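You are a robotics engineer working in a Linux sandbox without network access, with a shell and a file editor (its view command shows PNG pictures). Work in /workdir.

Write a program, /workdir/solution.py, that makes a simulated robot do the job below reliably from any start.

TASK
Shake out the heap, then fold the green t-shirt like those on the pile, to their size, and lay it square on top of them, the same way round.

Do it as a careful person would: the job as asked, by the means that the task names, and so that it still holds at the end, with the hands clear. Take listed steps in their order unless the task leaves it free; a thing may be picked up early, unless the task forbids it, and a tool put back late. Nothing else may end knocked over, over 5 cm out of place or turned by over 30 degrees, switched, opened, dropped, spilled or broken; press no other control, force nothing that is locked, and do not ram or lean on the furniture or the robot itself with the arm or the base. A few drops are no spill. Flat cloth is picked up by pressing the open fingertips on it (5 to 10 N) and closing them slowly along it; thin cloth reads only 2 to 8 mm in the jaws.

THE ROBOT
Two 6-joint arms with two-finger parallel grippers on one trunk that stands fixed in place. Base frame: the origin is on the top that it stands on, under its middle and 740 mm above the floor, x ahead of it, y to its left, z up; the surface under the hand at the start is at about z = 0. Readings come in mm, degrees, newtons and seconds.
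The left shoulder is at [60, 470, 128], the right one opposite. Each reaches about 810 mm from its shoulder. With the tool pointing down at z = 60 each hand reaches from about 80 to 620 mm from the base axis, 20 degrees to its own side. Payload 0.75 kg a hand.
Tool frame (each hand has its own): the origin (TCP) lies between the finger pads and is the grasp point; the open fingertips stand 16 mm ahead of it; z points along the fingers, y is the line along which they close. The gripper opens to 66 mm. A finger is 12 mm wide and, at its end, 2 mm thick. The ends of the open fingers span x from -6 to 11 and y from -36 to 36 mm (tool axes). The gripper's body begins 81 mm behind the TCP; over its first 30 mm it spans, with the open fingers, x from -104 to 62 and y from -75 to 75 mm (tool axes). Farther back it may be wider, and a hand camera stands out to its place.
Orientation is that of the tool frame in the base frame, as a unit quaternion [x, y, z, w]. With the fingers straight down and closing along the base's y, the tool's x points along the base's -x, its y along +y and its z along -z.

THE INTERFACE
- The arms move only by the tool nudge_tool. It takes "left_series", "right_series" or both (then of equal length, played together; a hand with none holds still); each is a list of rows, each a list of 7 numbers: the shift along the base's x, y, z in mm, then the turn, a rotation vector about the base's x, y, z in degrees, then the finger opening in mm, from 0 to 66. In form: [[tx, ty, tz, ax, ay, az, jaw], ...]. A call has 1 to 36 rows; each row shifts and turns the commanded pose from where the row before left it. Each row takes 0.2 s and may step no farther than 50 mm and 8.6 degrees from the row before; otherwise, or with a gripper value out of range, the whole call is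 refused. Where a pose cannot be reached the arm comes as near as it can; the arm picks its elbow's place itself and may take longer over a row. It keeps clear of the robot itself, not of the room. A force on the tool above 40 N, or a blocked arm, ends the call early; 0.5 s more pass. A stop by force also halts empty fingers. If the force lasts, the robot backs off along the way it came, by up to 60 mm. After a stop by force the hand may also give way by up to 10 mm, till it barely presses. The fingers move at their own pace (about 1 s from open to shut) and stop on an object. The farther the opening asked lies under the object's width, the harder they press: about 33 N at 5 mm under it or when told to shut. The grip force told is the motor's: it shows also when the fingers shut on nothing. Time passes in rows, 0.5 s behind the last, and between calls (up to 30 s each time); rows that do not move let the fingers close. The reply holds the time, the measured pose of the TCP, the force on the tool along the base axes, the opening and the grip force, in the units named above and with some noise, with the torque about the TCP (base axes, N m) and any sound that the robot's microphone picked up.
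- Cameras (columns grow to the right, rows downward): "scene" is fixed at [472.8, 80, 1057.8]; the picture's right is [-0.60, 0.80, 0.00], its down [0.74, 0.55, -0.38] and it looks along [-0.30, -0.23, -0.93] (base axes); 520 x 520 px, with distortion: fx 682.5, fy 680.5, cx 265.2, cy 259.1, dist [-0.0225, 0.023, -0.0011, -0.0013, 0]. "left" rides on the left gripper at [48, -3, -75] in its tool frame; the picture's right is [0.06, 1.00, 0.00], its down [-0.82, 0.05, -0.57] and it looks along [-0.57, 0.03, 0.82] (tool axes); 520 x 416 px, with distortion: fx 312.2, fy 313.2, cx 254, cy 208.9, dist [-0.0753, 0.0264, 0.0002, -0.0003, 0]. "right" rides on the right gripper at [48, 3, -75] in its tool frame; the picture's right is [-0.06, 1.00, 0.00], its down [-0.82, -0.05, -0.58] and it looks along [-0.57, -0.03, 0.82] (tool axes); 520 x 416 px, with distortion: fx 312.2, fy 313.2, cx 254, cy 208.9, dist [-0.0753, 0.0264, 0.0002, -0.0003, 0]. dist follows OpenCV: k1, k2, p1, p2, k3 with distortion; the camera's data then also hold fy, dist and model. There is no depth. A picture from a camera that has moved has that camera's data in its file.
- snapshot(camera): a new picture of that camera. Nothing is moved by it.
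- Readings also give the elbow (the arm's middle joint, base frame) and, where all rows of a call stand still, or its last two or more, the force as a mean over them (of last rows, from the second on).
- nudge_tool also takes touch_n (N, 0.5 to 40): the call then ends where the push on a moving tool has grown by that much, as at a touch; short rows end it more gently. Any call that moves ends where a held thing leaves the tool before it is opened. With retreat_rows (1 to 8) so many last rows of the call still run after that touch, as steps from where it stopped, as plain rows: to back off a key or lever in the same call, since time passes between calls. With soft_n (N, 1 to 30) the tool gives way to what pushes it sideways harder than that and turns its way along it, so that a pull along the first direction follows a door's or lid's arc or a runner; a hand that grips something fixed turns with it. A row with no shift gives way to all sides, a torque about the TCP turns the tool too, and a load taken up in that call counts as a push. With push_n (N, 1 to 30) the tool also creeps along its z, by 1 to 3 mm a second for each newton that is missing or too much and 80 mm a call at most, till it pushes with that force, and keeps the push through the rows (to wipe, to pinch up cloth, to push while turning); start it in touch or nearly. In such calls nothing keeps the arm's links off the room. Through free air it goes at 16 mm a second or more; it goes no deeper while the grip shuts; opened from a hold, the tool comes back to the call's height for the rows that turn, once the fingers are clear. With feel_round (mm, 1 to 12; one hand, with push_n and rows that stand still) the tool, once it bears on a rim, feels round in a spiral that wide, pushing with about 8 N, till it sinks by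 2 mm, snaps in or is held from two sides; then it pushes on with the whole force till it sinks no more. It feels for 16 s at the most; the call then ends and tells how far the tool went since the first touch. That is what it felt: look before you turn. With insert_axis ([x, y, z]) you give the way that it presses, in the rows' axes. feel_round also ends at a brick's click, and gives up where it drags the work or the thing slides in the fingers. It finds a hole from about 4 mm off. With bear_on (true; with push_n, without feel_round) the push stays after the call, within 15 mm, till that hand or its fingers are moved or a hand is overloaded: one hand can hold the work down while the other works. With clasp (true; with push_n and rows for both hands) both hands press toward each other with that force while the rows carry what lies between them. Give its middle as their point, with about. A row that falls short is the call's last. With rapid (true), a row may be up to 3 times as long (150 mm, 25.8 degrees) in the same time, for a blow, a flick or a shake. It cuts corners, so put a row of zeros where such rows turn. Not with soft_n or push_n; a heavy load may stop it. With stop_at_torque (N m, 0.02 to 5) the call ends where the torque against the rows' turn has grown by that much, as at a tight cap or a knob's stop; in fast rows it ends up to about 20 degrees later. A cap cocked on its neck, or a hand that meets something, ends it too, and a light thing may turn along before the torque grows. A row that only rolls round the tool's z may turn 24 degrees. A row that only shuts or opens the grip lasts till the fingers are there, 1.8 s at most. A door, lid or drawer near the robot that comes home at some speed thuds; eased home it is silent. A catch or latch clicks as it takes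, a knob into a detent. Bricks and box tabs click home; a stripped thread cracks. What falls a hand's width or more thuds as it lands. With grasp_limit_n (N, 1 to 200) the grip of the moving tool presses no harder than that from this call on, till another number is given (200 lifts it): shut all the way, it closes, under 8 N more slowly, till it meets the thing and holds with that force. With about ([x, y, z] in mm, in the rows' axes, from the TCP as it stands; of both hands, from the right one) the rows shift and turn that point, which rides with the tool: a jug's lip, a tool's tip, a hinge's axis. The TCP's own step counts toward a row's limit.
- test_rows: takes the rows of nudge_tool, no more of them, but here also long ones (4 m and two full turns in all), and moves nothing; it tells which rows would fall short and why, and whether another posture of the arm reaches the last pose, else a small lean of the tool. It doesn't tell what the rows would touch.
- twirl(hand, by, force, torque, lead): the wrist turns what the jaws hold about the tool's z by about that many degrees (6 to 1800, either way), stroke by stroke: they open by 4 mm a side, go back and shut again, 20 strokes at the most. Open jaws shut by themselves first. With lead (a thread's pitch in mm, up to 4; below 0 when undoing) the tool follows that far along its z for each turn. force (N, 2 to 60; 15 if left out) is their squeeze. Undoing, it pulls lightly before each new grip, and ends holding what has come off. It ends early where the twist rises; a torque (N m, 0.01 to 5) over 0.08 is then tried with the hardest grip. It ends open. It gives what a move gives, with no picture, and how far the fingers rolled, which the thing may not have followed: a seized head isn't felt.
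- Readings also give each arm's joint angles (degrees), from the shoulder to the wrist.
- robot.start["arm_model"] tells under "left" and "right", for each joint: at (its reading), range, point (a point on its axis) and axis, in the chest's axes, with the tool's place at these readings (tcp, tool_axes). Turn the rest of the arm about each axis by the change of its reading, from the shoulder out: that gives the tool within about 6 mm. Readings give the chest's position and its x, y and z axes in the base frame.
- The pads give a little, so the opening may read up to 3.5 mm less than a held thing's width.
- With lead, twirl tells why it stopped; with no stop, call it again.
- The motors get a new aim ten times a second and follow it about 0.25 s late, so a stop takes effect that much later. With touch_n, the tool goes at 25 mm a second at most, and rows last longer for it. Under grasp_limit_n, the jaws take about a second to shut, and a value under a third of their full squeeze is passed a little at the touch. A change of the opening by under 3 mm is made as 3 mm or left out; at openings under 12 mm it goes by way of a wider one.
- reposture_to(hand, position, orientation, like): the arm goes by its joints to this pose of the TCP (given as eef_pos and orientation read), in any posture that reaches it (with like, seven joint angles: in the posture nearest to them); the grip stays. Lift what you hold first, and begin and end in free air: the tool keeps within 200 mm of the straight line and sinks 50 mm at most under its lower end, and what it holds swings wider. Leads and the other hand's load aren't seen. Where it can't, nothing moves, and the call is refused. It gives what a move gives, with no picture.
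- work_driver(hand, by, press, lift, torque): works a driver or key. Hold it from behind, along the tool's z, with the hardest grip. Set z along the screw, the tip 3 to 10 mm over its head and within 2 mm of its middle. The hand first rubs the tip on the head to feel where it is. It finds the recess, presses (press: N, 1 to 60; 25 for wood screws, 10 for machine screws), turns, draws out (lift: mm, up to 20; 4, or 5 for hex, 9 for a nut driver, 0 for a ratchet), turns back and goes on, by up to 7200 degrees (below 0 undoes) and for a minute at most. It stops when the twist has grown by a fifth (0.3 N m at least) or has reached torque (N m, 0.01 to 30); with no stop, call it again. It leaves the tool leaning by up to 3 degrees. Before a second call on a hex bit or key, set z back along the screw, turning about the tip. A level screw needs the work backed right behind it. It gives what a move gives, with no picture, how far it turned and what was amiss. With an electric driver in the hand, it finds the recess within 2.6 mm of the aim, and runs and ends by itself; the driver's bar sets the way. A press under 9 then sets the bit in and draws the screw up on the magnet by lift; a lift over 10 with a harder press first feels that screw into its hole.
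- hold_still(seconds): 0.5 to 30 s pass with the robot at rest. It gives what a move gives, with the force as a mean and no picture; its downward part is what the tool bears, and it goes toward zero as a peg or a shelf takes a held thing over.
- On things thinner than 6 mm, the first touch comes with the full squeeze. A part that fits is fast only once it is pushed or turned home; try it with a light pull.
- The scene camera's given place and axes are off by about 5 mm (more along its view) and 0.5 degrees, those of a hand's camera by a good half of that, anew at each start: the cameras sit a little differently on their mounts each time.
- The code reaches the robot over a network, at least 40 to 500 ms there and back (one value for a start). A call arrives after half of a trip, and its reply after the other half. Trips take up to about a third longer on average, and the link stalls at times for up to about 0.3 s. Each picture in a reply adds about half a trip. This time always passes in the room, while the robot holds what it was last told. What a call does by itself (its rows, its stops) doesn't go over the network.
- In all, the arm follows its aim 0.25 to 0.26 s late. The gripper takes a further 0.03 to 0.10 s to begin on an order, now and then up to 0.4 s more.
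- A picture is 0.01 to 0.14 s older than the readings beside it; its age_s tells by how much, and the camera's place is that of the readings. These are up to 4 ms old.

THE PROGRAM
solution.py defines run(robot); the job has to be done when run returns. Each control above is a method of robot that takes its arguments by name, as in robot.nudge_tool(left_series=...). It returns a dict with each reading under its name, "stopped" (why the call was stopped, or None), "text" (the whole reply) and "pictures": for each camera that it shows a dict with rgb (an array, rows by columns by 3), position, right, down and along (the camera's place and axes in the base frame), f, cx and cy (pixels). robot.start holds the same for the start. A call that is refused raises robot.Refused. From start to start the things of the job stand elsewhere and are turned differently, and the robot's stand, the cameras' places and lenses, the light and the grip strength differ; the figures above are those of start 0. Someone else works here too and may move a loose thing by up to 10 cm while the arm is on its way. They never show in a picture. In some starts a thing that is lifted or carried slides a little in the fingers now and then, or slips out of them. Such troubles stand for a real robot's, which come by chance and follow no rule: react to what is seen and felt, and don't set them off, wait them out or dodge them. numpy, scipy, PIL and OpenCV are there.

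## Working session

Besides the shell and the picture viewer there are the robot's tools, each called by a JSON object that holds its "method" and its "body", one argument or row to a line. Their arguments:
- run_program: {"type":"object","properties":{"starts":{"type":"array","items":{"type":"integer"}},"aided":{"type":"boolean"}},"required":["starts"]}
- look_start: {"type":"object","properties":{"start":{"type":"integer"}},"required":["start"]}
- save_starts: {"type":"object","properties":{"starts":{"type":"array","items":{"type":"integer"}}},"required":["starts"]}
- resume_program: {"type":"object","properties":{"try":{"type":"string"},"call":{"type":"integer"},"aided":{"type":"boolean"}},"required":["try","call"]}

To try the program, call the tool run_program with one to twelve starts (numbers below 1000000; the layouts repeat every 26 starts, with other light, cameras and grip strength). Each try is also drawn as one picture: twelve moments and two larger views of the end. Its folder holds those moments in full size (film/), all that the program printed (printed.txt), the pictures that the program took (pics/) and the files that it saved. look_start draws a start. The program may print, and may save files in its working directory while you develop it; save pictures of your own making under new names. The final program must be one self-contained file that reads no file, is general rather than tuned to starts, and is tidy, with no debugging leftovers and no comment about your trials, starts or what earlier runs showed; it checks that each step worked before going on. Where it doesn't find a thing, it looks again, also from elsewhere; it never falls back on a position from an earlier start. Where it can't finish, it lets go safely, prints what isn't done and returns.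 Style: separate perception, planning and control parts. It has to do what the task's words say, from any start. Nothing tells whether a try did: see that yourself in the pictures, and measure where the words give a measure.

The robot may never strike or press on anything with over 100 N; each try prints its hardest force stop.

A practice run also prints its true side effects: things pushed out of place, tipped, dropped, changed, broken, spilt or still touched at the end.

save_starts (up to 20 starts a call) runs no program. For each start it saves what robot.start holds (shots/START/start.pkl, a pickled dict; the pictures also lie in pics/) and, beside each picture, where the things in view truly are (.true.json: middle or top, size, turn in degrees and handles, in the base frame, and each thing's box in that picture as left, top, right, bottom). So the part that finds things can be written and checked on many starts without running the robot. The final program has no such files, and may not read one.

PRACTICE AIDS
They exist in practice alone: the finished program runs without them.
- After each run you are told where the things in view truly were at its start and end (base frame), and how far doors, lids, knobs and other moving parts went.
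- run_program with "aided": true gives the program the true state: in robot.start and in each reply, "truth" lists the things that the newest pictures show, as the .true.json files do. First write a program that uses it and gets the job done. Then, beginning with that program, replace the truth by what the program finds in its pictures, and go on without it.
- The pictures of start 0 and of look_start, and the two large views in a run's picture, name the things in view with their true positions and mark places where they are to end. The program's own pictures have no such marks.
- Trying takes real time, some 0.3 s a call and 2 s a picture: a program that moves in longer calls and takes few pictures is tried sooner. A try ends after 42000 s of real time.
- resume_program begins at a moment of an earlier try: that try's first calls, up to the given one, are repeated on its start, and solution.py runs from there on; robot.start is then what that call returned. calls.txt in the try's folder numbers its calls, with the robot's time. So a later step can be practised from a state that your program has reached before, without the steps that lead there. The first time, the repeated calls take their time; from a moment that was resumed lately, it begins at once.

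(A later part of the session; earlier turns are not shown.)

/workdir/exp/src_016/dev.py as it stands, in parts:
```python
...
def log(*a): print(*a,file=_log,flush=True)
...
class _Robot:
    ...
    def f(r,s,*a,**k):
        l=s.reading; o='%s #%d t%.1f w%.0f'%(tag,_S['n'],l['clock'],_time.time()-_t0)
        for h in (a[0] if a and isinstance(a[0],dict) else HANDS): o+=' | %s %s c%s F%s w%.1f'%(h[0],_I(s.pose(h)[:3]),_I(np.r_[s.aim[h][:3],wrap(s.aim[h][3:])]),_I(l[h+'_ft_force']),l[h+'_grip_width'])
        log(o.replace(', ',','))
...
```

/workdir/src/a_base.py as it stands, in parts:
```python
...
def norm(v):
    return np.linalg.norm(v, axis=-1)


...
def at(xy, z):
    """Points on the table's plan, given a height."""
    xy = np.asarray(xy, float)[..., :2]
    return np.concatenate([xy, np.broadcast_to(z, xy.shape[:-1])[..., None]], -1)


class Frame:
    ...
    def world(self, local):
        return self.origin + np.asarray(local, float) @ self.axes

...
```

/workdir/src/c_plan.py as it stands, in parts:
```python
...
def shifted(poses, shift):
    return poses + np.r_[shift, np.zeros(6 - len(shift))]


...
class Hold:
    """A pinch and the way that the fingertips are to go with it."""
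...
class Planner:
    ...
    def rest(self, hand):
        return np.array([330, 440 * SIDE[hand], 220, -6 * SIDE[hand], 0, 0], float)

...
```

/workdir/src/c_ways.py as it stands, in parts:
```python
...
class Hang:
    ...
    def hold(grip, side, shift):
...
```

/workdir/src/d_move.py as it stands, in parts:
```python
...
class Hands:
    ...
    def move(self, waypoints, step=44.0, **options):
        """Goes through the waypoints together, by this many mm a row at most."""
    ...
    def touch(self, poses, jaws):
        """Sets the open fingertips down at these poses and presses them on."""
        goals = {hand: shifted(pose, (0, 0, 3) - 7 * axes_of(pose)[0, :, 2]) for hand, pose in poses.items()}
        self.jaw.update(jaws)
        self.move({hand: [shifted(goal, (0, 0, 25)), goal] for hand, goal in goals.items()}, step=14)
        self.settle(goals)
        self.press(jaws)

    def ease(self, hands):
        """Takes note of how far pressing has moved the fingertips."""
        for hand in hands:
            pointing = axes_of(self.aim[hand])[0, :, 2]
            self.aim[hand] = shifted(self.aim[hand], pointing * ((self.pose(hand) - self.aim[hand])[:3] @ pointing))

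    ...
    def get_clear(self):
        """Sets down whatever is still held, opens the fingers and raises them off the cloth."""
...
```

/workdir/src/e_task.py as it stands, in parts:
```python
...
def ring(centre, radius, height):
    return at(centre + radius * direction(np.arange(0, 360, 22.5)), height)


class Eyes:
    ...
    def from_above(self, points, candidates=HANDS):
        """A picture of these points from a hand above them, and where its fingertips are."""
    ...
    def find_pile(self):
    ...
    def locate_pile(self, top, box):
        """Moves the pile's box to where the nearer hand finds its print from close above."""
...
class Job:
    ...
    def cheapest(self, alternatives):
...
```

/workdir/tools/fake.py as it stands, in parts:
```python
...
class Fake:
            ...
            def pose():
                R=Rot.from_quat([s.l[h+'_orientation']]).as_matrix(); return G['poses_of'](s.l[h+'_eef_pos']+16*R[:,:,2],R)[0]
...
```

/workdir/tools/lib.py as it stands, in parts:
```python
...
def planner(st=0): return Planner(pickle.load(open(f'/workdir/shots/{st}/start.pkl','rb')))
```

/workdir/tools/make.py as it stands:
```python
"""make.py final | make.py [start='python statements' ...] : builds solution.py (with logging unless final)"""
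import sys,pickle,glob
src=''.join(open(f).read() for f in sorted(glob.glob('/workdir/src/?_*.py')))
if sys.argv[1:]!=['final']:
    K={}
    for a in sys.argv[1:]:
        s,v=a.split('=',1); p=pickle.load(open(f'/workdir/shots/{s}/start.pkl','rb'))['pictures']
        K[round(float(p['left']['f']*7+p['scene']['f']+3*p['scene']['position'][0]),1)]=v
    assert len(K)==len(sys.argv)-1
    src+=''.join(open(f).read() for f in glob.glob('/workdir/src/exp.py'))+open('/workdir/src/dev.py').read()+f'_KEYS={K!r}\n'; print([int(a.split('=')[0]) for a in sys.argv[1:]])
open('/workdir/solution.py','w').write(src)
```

View /workdir/view/a.png

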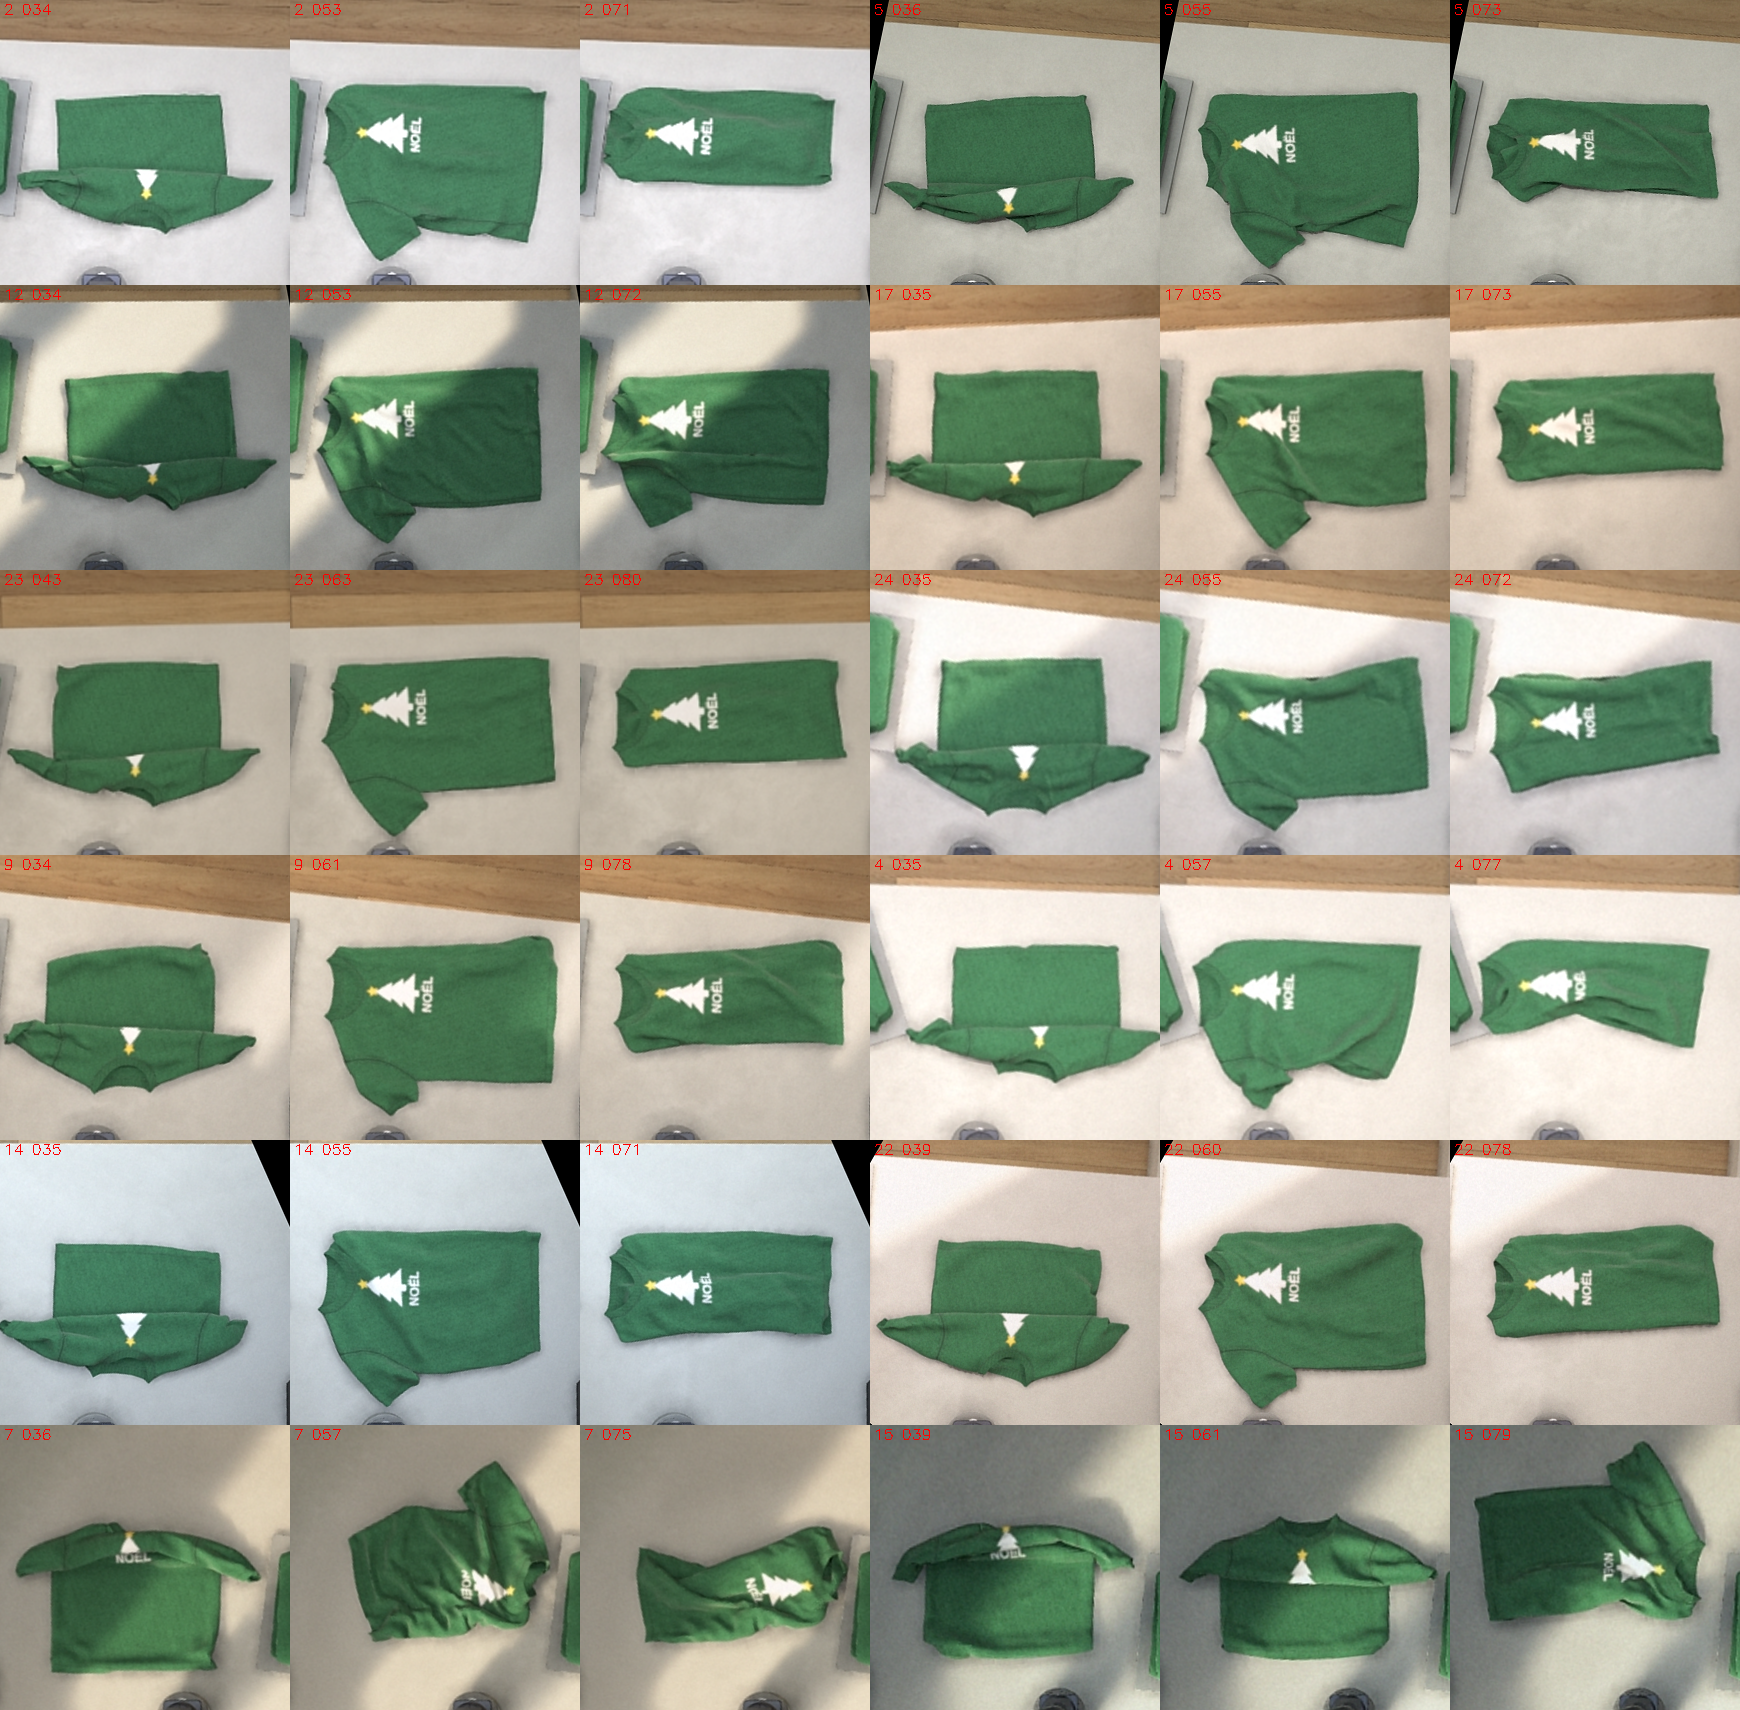

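View /workdir/view/b.png

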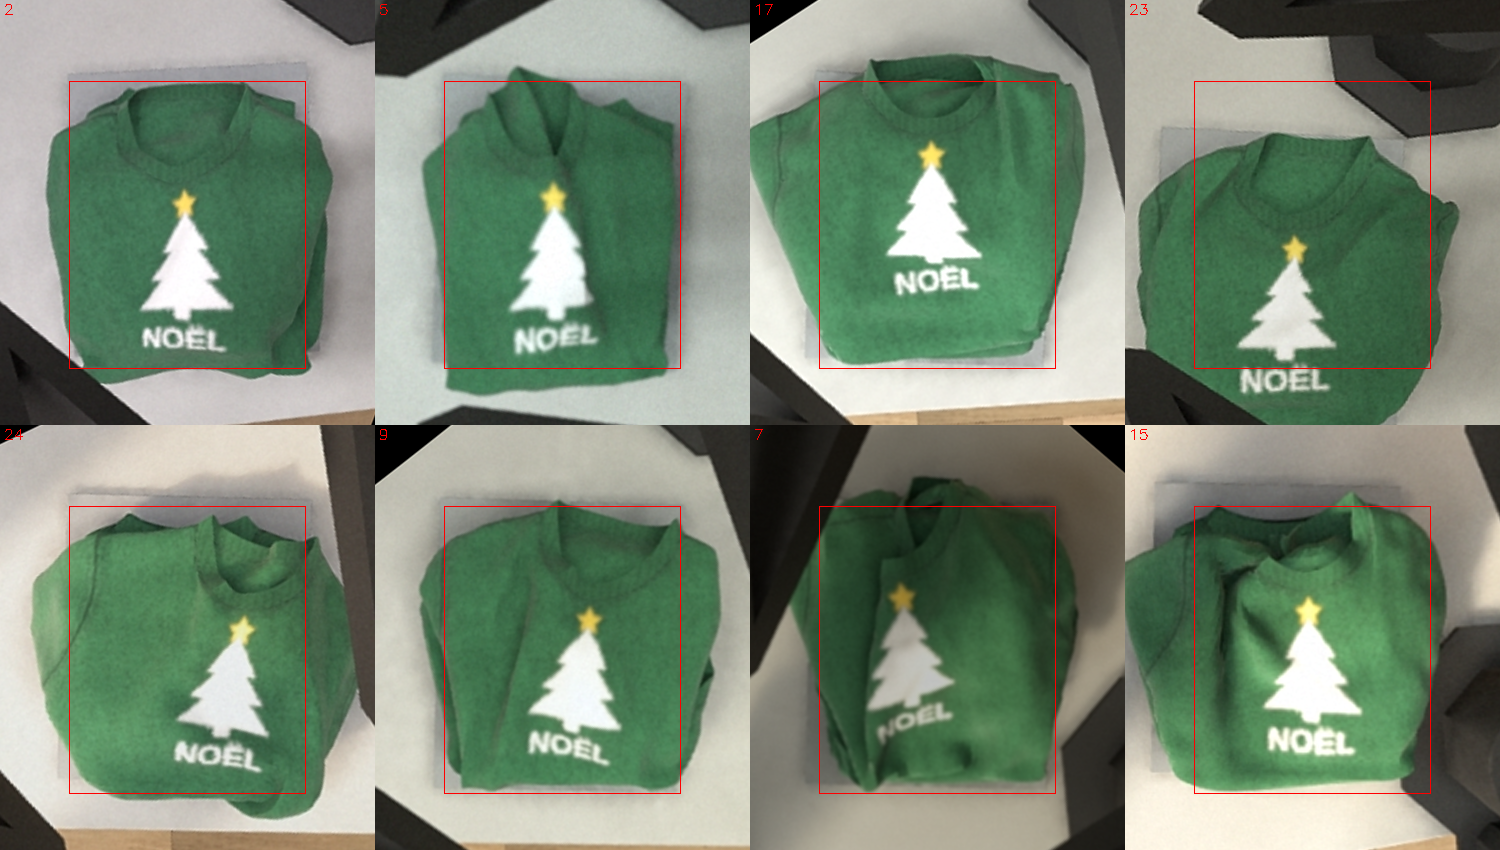

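```bash
cd /workdir/tools
for s in 14 22; do grep -A8 PLAN_PUSH ../runs/017_start$s/log.txt | cut -c1-200; done; for s in 2 17 23 9; do grep shut ../runs/017_start$s/log.txt | sed -E 's/ c\[[^]]*\]//g; s/ F\[[^]]*\]//g' | cut -c1-120; done; grep -h "^PILE" ../runs/017_start*/log.txt | cut -c1-110
```

```text
PLAN_PUSH ([324, 333], -158.2, [222, 184]) 75 -22
  plan cost 11.9 cpu 0.2 ('l', [311, 485, -68, 0, 0], [384, 400, -91, 0, 0])
settle #59 t125.7 w1395 | l [308,485,8] c[313,488,10,-68,0,0] F[-2,-1,2] w65.9
press #61 t127.7 w1398 | l [311,485,0] c[313,488,10,-68,0,0] F[-1,1,10] w65.9
     ! stopped in row 7 (left hand): the force on the tool passed its limit at 44 N (the readings are from after the stop); the commanded pose is now the measured one
SETBACK in play : stopped in row 7 (left hand): the force on the tool passed its limit at 44 N (the readings are from after the stop); the commanded pose is now the measured one
END #65 pile ([331, 332], -159.0)
     tee own [[252, -298, 2], [326, -290, 2], [278, 1, 11], [257, 12, 1]] neck [291, 121, 2] open 0.54 top 37.0 corners [[381, -303], [375, 99], [184, 99], [198, -299]] sides [183, 402, 191, 398]
PLAN_PUSH ([404, 316], -180.0, [220, 182]) 45 -14
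  plan cost 7.5 cpu 0.2 ('l', [448, 461, -90, 0, 0], [475, 397, -104, 12, 0])
settle #64 t150.1 w1596 | l [444,459,3] c[452,465,10,-90,0,0] F[-6,-1,1] w65.8
press #66 t152.8 w1600 | l [445,459,0] c[452,465,10,-90,0,0] F[-6,0,10] w64.7
     ! stopped in row 8 (left hand): the force on the tool passed its limit at 46 N (the readings are from after the stop); the commanded pose is now the measured one
SETBACK in play : stopped in row 8 (left hand): the force on the tool passed its limit at 46 N (the readings are from after the stop); the commanded pose is now the measured one
END #70 pile ([408, 308], 177.0)
     tee own [[291, -305, 2], [369, -283, 1], [278, 2, 10], [284, 29, 1]] neck [285, 105, 12] open 0.52 top 34.0 corners [[376, -301], [378, 78], [197, 104], [216, -314]] sides [161, 379, 183, 418]
  shut #19 t40.5 w365 | l [70,-85,0] w3.8 | r [201,-231,1] w3.0
  shut #33 t77.0 w975 | l [153,-14,6] w2.3 | r [352,28,3] w2.7
  shut #49 t107.7 w1332 | l [211,74,3] w1.9 | r [214,-263,3] w1.5
  shut #62 t137.5 w1649 | l [359,-105,10] w3.8 | r [221,-84,6] w5.3
  shut #20 t35.5 w400 | l [148,-59,7] w4.0 | r [302,-190,1] w3.2
  shut #35 t71.8 w987 | l [175,21,7] w2.5 | r [372,19,2] w3.2
  shut #51 t104.3 w1375 | l [200,67,5] w3.2 | r [218,-287,2] w3.2
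  shut #64 t131.0 w1617 | l [356,-111,9] w1.8 | r [215,-124,11] w2.2
  shut #26 t53.0 w373 | l [171,-48,8] w3.4 | r [259,-226,-2] w4.1
  shut #41 t86.5 w893 | l [166,23,6] w2.9 | r [374,19,2] w2.9
  shut #56 t117.2 w1345 | l [199,73,5] w3.2 | r [226,-297,2] w2.0
  shut #71 t143.3 w1661 | r [221,-105,2] w3.6 | l [369,-99,11] w3.2
  shut #19 t37.8 w391 | l [32,-92,3] w2.6 | r [149,-274,3] w3.6
  shut #35 t77.3 w1000 | l [138,29,1] w0.0 | r [363,34,6] w3.2
  shut #39 t82.8 w1163 | l [144,30,1] w2.6
  shut #54 t118.5 w1604 | l [187,70,1] w3.2 | r [211,-306,4] w2.4
  shut #69 t152.3 w2279 | l [356,-118,6] w4.8 | r [234,-118,6] w7.6
PILE #6 ([334, 251], 171.7, [221, 181], 'star', [25, 0]) true ([347, 259], 173.0)
PILE close [340, 251] 171.7 true ([347, 259], 173.0)
PILE #6 ([320, 352], -158.2, [222, 184], 'star', [27, 1]) true ([329, 338], -157.0)
PILE close [324, 333] -158.2 true ([329, 338], -157.0)
PILE #10 ([164, -272], -4.6, [221, 181], 'star', [25, 2]) true ([167, -267], -4.0)
PILE close [170, -270] -4.6 true ([167, -267], -4.0)
PILE #6 ([287, 283], 180.0, [218, 178], 'star', [24, 1]) true ([302, 280], 177.0)
PILE close [294, 279] 180.0 true ([302, 280], 177.0)
PILE #6 ([319, 264], 172.6, [224, 184], 'star', [30, 2]) true ([293, 265], 174.0)
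PILE close [301, 262] 172.6 true ([293, 265], 174.0)
PILE #10 ([412, 305], -180.0, [220, 182], 'star', [27, 1]) true ([408, 308], 177.0)
PILE close [404, 316] -180.0 true ([408, 308], 177.0)
PILE #10 ([252, 307], 167.5, [218, 180], 'star', [23, 1]) true ([278, 294], 171.0)
PILE close [275, 287] 167.5 true ([278, 294], 171.0)
PILE #6 ([369, 256], 171.9, [219, 179], 'star', [26, 2]) true ([363, 242], 172.0)
PILE close [365, 245] 171.9 true ([363, 242], 172.0)
PILE #6 ([318, 277], -164.2, [216, 178], 'star', [27, 1]) true ([312, 275], -161.0)
PILE close [316, 269] -164.2 true ([312, 275], -161.0)
PILE #7 ([318, 275], 170.3, [220, 180], 'star', [25, 1]) true ([319, 275], 170.0)
PILE close [319, 273] 170.3 true ([319, 275], 170.0)
PILE #8 ([201, -264], -4.8, [216, 178], 'star', [25, 2]) true ([202, -261], -6.0)
PILE close [206, -264] -4.8 true ([202, -261], -6.0)
PILE #6 ([320, 282], 174.3, [220, 180], 'star', [25, 0]) true ([329, 292], 175.0)
PILE close [322, 287] 174.3 true ([329, 292], 175.0)
```

View /workdir/runs/017_start17/film.png

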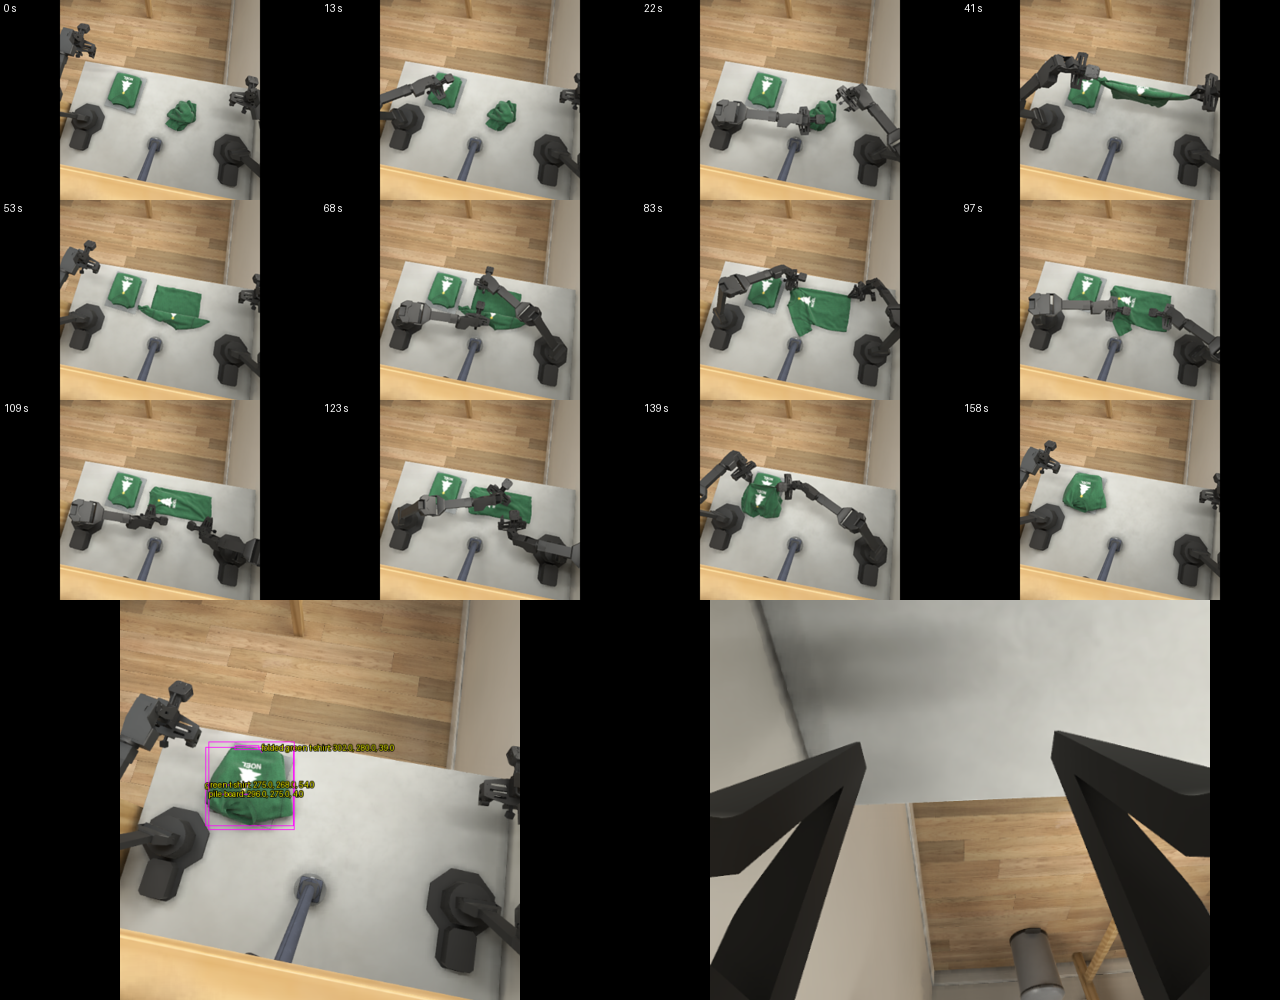

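```bash
cd /workdir/tools && cat > ../src/exp.py <<'E'


R0,LEAN0,ZUP=100,0.45,3
def _do(self):
    H=self.hands; H.get_clear()
    pile=self.planner.pile=self.eyes.locate_pile(*self.eyes.find_pile()); self.planner.pile=None
    c=pile.world((R0,-pile.size[1]/2-24)); n=pile.across
    hold=Hold(at(np.linspace(c-20*n,c+50*n,4),0),pile.angle+90,None,10,0,LEAN0*n*2,stiffness=40)
    way=self.cheapest([{'left':hold}])[0]['left']; self.planner.pile=pile
    H.rest(left=way[0]); H.move({'left':way[1]}); H.touch({'left':way[2]},{'left':20}); H.ease(['left'])
    p=H.aim['left'].copy(); p[2]=H.pose('left')[2]+ZUP
    for k in range(16):
        H.move({'left':shifted(p,5*k*n)},step=3); f=np.array(H.reading['left_ft_force'])
        log('step',5*k,'went %.0f'%((H.pose('left')-p)[:2]@n),'z %.0f'%H.pose('left')[2],'Fn %.0f Fz %.0f'%(f[:2]@n,f[2]))
        if norm(f)>28: break
    H.move({'left':shifted(p,at(5*k*n-30*n,20))}); H.get_clear(); self.eyes.from_above(ring(pile.origin,120,50))
Job.do=_do
E
python3 make.py 14='R0=105' 20='R0=0' 13='R0=105;LEAN0=0' 11='R0=60;ZUP=6' && OMP_NUM_THREADS=1 python3 fake.py 14 | cut -c1-100; grep -E "plan cost" /tmp/fk/14/log.txt
```

```text
[14, 20, 13, 11]
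14 t 46 cpu 2 slack -12 gap 99  ['FAKE slack left -10.0 [182. 418.   9. -67.  -0. -33.]', 'FAKE slac
  plan cost 160.9 cpu 0.2 ('l', [181, 422, -67, 0, -33], [209, 357, -67, 0, -33])
```

{"method": "run_program", "body": {
  "starts": [14,20,13,11],
  "aided": true
}}

```text
start 14: the program ran to its end; ended at 34 s after 22 calls; force stops 0; side effects: none; picture: runs/018_start14/film.png
truly, at the start (base frame, mm): green t-shirt middle [297.0, -177.0, 32.0], its own corners (two of the hem, then the upper outer ends) [[371.0, -205.0, 1.0], [302.0, -183.0, 1.0], [292.0, -67.0, 1.0], [316.0, -270.0, 1.0]], the middle of its top edge [230.0, -122.0, 5.0], 21% lying open; folded green t-shirt middle [329.0, 338.0, 39.0], turned 113.0 degrees; folded green t-shirt middle [322.0, 331.0, 18.0], turned 111.0 degrees; pile board middle [326.0, 332.0, 4.0], turned 112.0 degrees
truly, at the end (base frame, mm): green t-shirt middle [297.0, -177.0, 32.0], its own corners (two of the hem, then the upper outer ends) [[371.0, -205.0, 1.0], [302.0, -183.0, 1.0], [292.0, -67.0, 1.0], [316.0, -270.0, 1.0]], the middle of its top edge [230.0, -122.0, 5.0], 21% lying open; folded green t-shirt middle [329.0, 338.0, 39.0], turned 113.0 degrees; folded green t-shirt middle [322.0, 331.0, 18.0], turned 111.0 degrees; pile board middle [326.0, 332.0, 4.0], turned 112.0 degrees
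Not done: a pose was out of reach

start 20: the program ran to its end; ended at 49 s after 38 calls; force stops 0; side effects: none; picture: runs/018_start20/film.png
truly, at the start (base frame, mm): green t-shirt middle [199.0, -159.0, 32.0], its own corners (two of the hem, then the upper outer ends) [[278.0, -156.0, 1.0], [206.0, -163.0, 1.0], [152.0, -60.0, 1.0], [252.0, -237.0, 1.0]], the middle of its top edge [116.0, -135.0, 5.0], 21% lying open; folded green t-shirt middle [341.0, 348.0, 39.0], turned 108.0 degrees; folded green t-shirt middle [332.0, 335.0, 18.0], turned 105.0 degrees; pile board middle [337.0, 342.0, 4.0], turned 107.0 degrees
truly, at the end (base frame, mm): green t-shirt middle [199.0, -159.0, 32.0], its own corners (two of the hem, then the upper outer ends) [[278.0, -156.0, 1.0], [206.0, -163.0, 1.0], [152.0, -60.0, 1.0], [252.0, -237.0, 1.0]], the middle of its top edge [116.0, -135.0, 5.0], 21% lying open; folded green t-shirt middle [355.0, 313.0, 39.0], turned 109.0 degrees; folded green t-shirt middle [346.0, 302.0, 18.0], turned 107.0 degrees; pile board middle [351.0, 307.0, 4.0], turned 108.0 degrees

start 13: the program ran to its end; ended at 33 s after 25 calls; force stops 0; side effects: none; picture: runs/018_start13/film.png
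truly, at the start (base frame, mm): green t-shirt middle [239.0, -58.0, 32.0], its own corners (two of the hem, then the upper outer ends) [[317.0, -67.0, 1.0], [245.0, -63.0, 1.0], [206.0, 47.0, 1.0], [280.0, -143.0, 1.0]], the middle of its top edge [160.0, -22.0, 5.0], 21% lying open; folded green t-shirt middle [306.0, 324.0, 39.0], turned 108.0 degrees; folded green t-shirt middle [297.0, 311.0, 18.0], turned 106.0 degrees; pile board middle [302.0, 318.0, 4.0], turned 107.0 degrees
truly, at the end (base frame, mm): green t-shirt middle [239.0, -58.0, 32.0], its own corners (two of the hem, then the upper outer ends) [[317.0, -67.0, 1.0], [245.0, -63.0, 1.0], [206.0, 47.0, 1.0], [280.0, -143.0, 1.0]], the middle of its top edge [160.0, -22.0, 5.0], 21% lying open; folded green t-shirt middle [306.0, 324.0, 39.0], turned 108.0 degrees; folded green t-shirt middle [297.0, 311.0, 18.0], turned 106.0 degrees; pile board middle [302.0, 318.0, 4.0], turned 107.0 degrees
Not done: a pose was out of reach

start 11: the program ran to its end; ended at 65 s after 39 calls; force stops 0; side effects: none; picture: runs/018_start11/film.png
truly, at the start (base frame, mm): green t-shirt middle [201.0, -49.0, 32.0], its own corners (two of the hem, then the upper outer ends) [[278.0, -31.0, 1.0], [208.0, -51.0, 1.0], [136.0, 40.0, 1.0], [268.0, -116.0, 1.0]], the middle of its top edge [114.0, -40.0, 5.0], 20% lying open; folded green t-shirt middle [329.0, 367.0, 39.0], turned 75.0 degrees; folded green t-shirt middle [320.0, 366.0, 18.0], turned 73.0 degrees; pile board middle [323.0, 364.0, 4.0], turned 74.0 degrees
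truly, at the end (base frame, mm): green t-shirt middle [201.0, -49.0, 32.0], its own corners (two of the hem, then the upper outer ends) [[278.0, -31.0, 1.0], [208.0, -51.0, 1.0], [136.0, 40.0, 1.0], [268.0, -116.0, 1.0]], the middle of its top edge [114.0, -40.0, 5.0], 20% lying open; folded green t-shirt middle [333.0, 322.0, 39.0], turned 87.0 degrees; folded green t-shirt middle [318.0, 340.0, 18.0], turned 79.0 degrees; pile board middle [322.0, 338.0, 4.0], turned 80.0 degrees
```

```bash
cd /workdir/runs; for s in 14 20 13 11; do grep -E "plan cost|END" 018_start$s/log.txt | cut -c1-100; grep step 018_start$s/log.txt | cut -d' ' -f2,4,6,8,10 | tr '\n' '|'; echo; done
```

```text
  plan cost 161.7 cpu 0.2 ('l', [175, 419, -67, 0, -33], [202, 354, -67, 0, -33])
END #22 pile ([329, 338], -157.0)

  plan cost 55.1 cpu 0.2 ('l', [304, 484, -72, 0, 0], [325, 417, -72, 0, 0])
END #38 pile ([355, 313], -161.0)
0 -4 1 -0 0|5 -1 1 -3 1|10 4 1 -2 0|15 6 1 -5 4|20 12 1 -6 4|25 14 1 -8 9|30 21 1 -6 4|35 25 1 -8 5|40 27 1 -11 9|45 32 1 -10 9|50 34 1 -13 11|55 45 1 -9 5|60 50 1 -8 5|65 55 1 -9 6|70 59 1 -7 4|75 65 1 -8 6|
  plan cost 83.7 cpu 0.2 ('l', [165, 425, -57, 0, -44], [186, 358, -57, 0, -44])
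END #25 pile ([306, 324], -162.0)

  plan cost 101.4 cpu 0.2 ('l', [303, 517, -103, 0, -22], [287, 448, -103, 0, -22])
END #39 pile ([333, 322], 177.0)
0 -3 4 1 -3|5 -2 6 -1 -2|10 4 6 -0 -2|15 7 6 -1 -1|20 12 6 -2 -1|25 16 7 -3 -2|30 23 6 -2 -1|35 27 7 -3 -1|40 30 8 -4 -1|45 34 8 -4 0|50 38 8 -4 2|55 44 8 -4 1|60 47 8 -5 1|65 53 8 -4 2|70 59 8 -6 4|75 61 8 -7 5|
```

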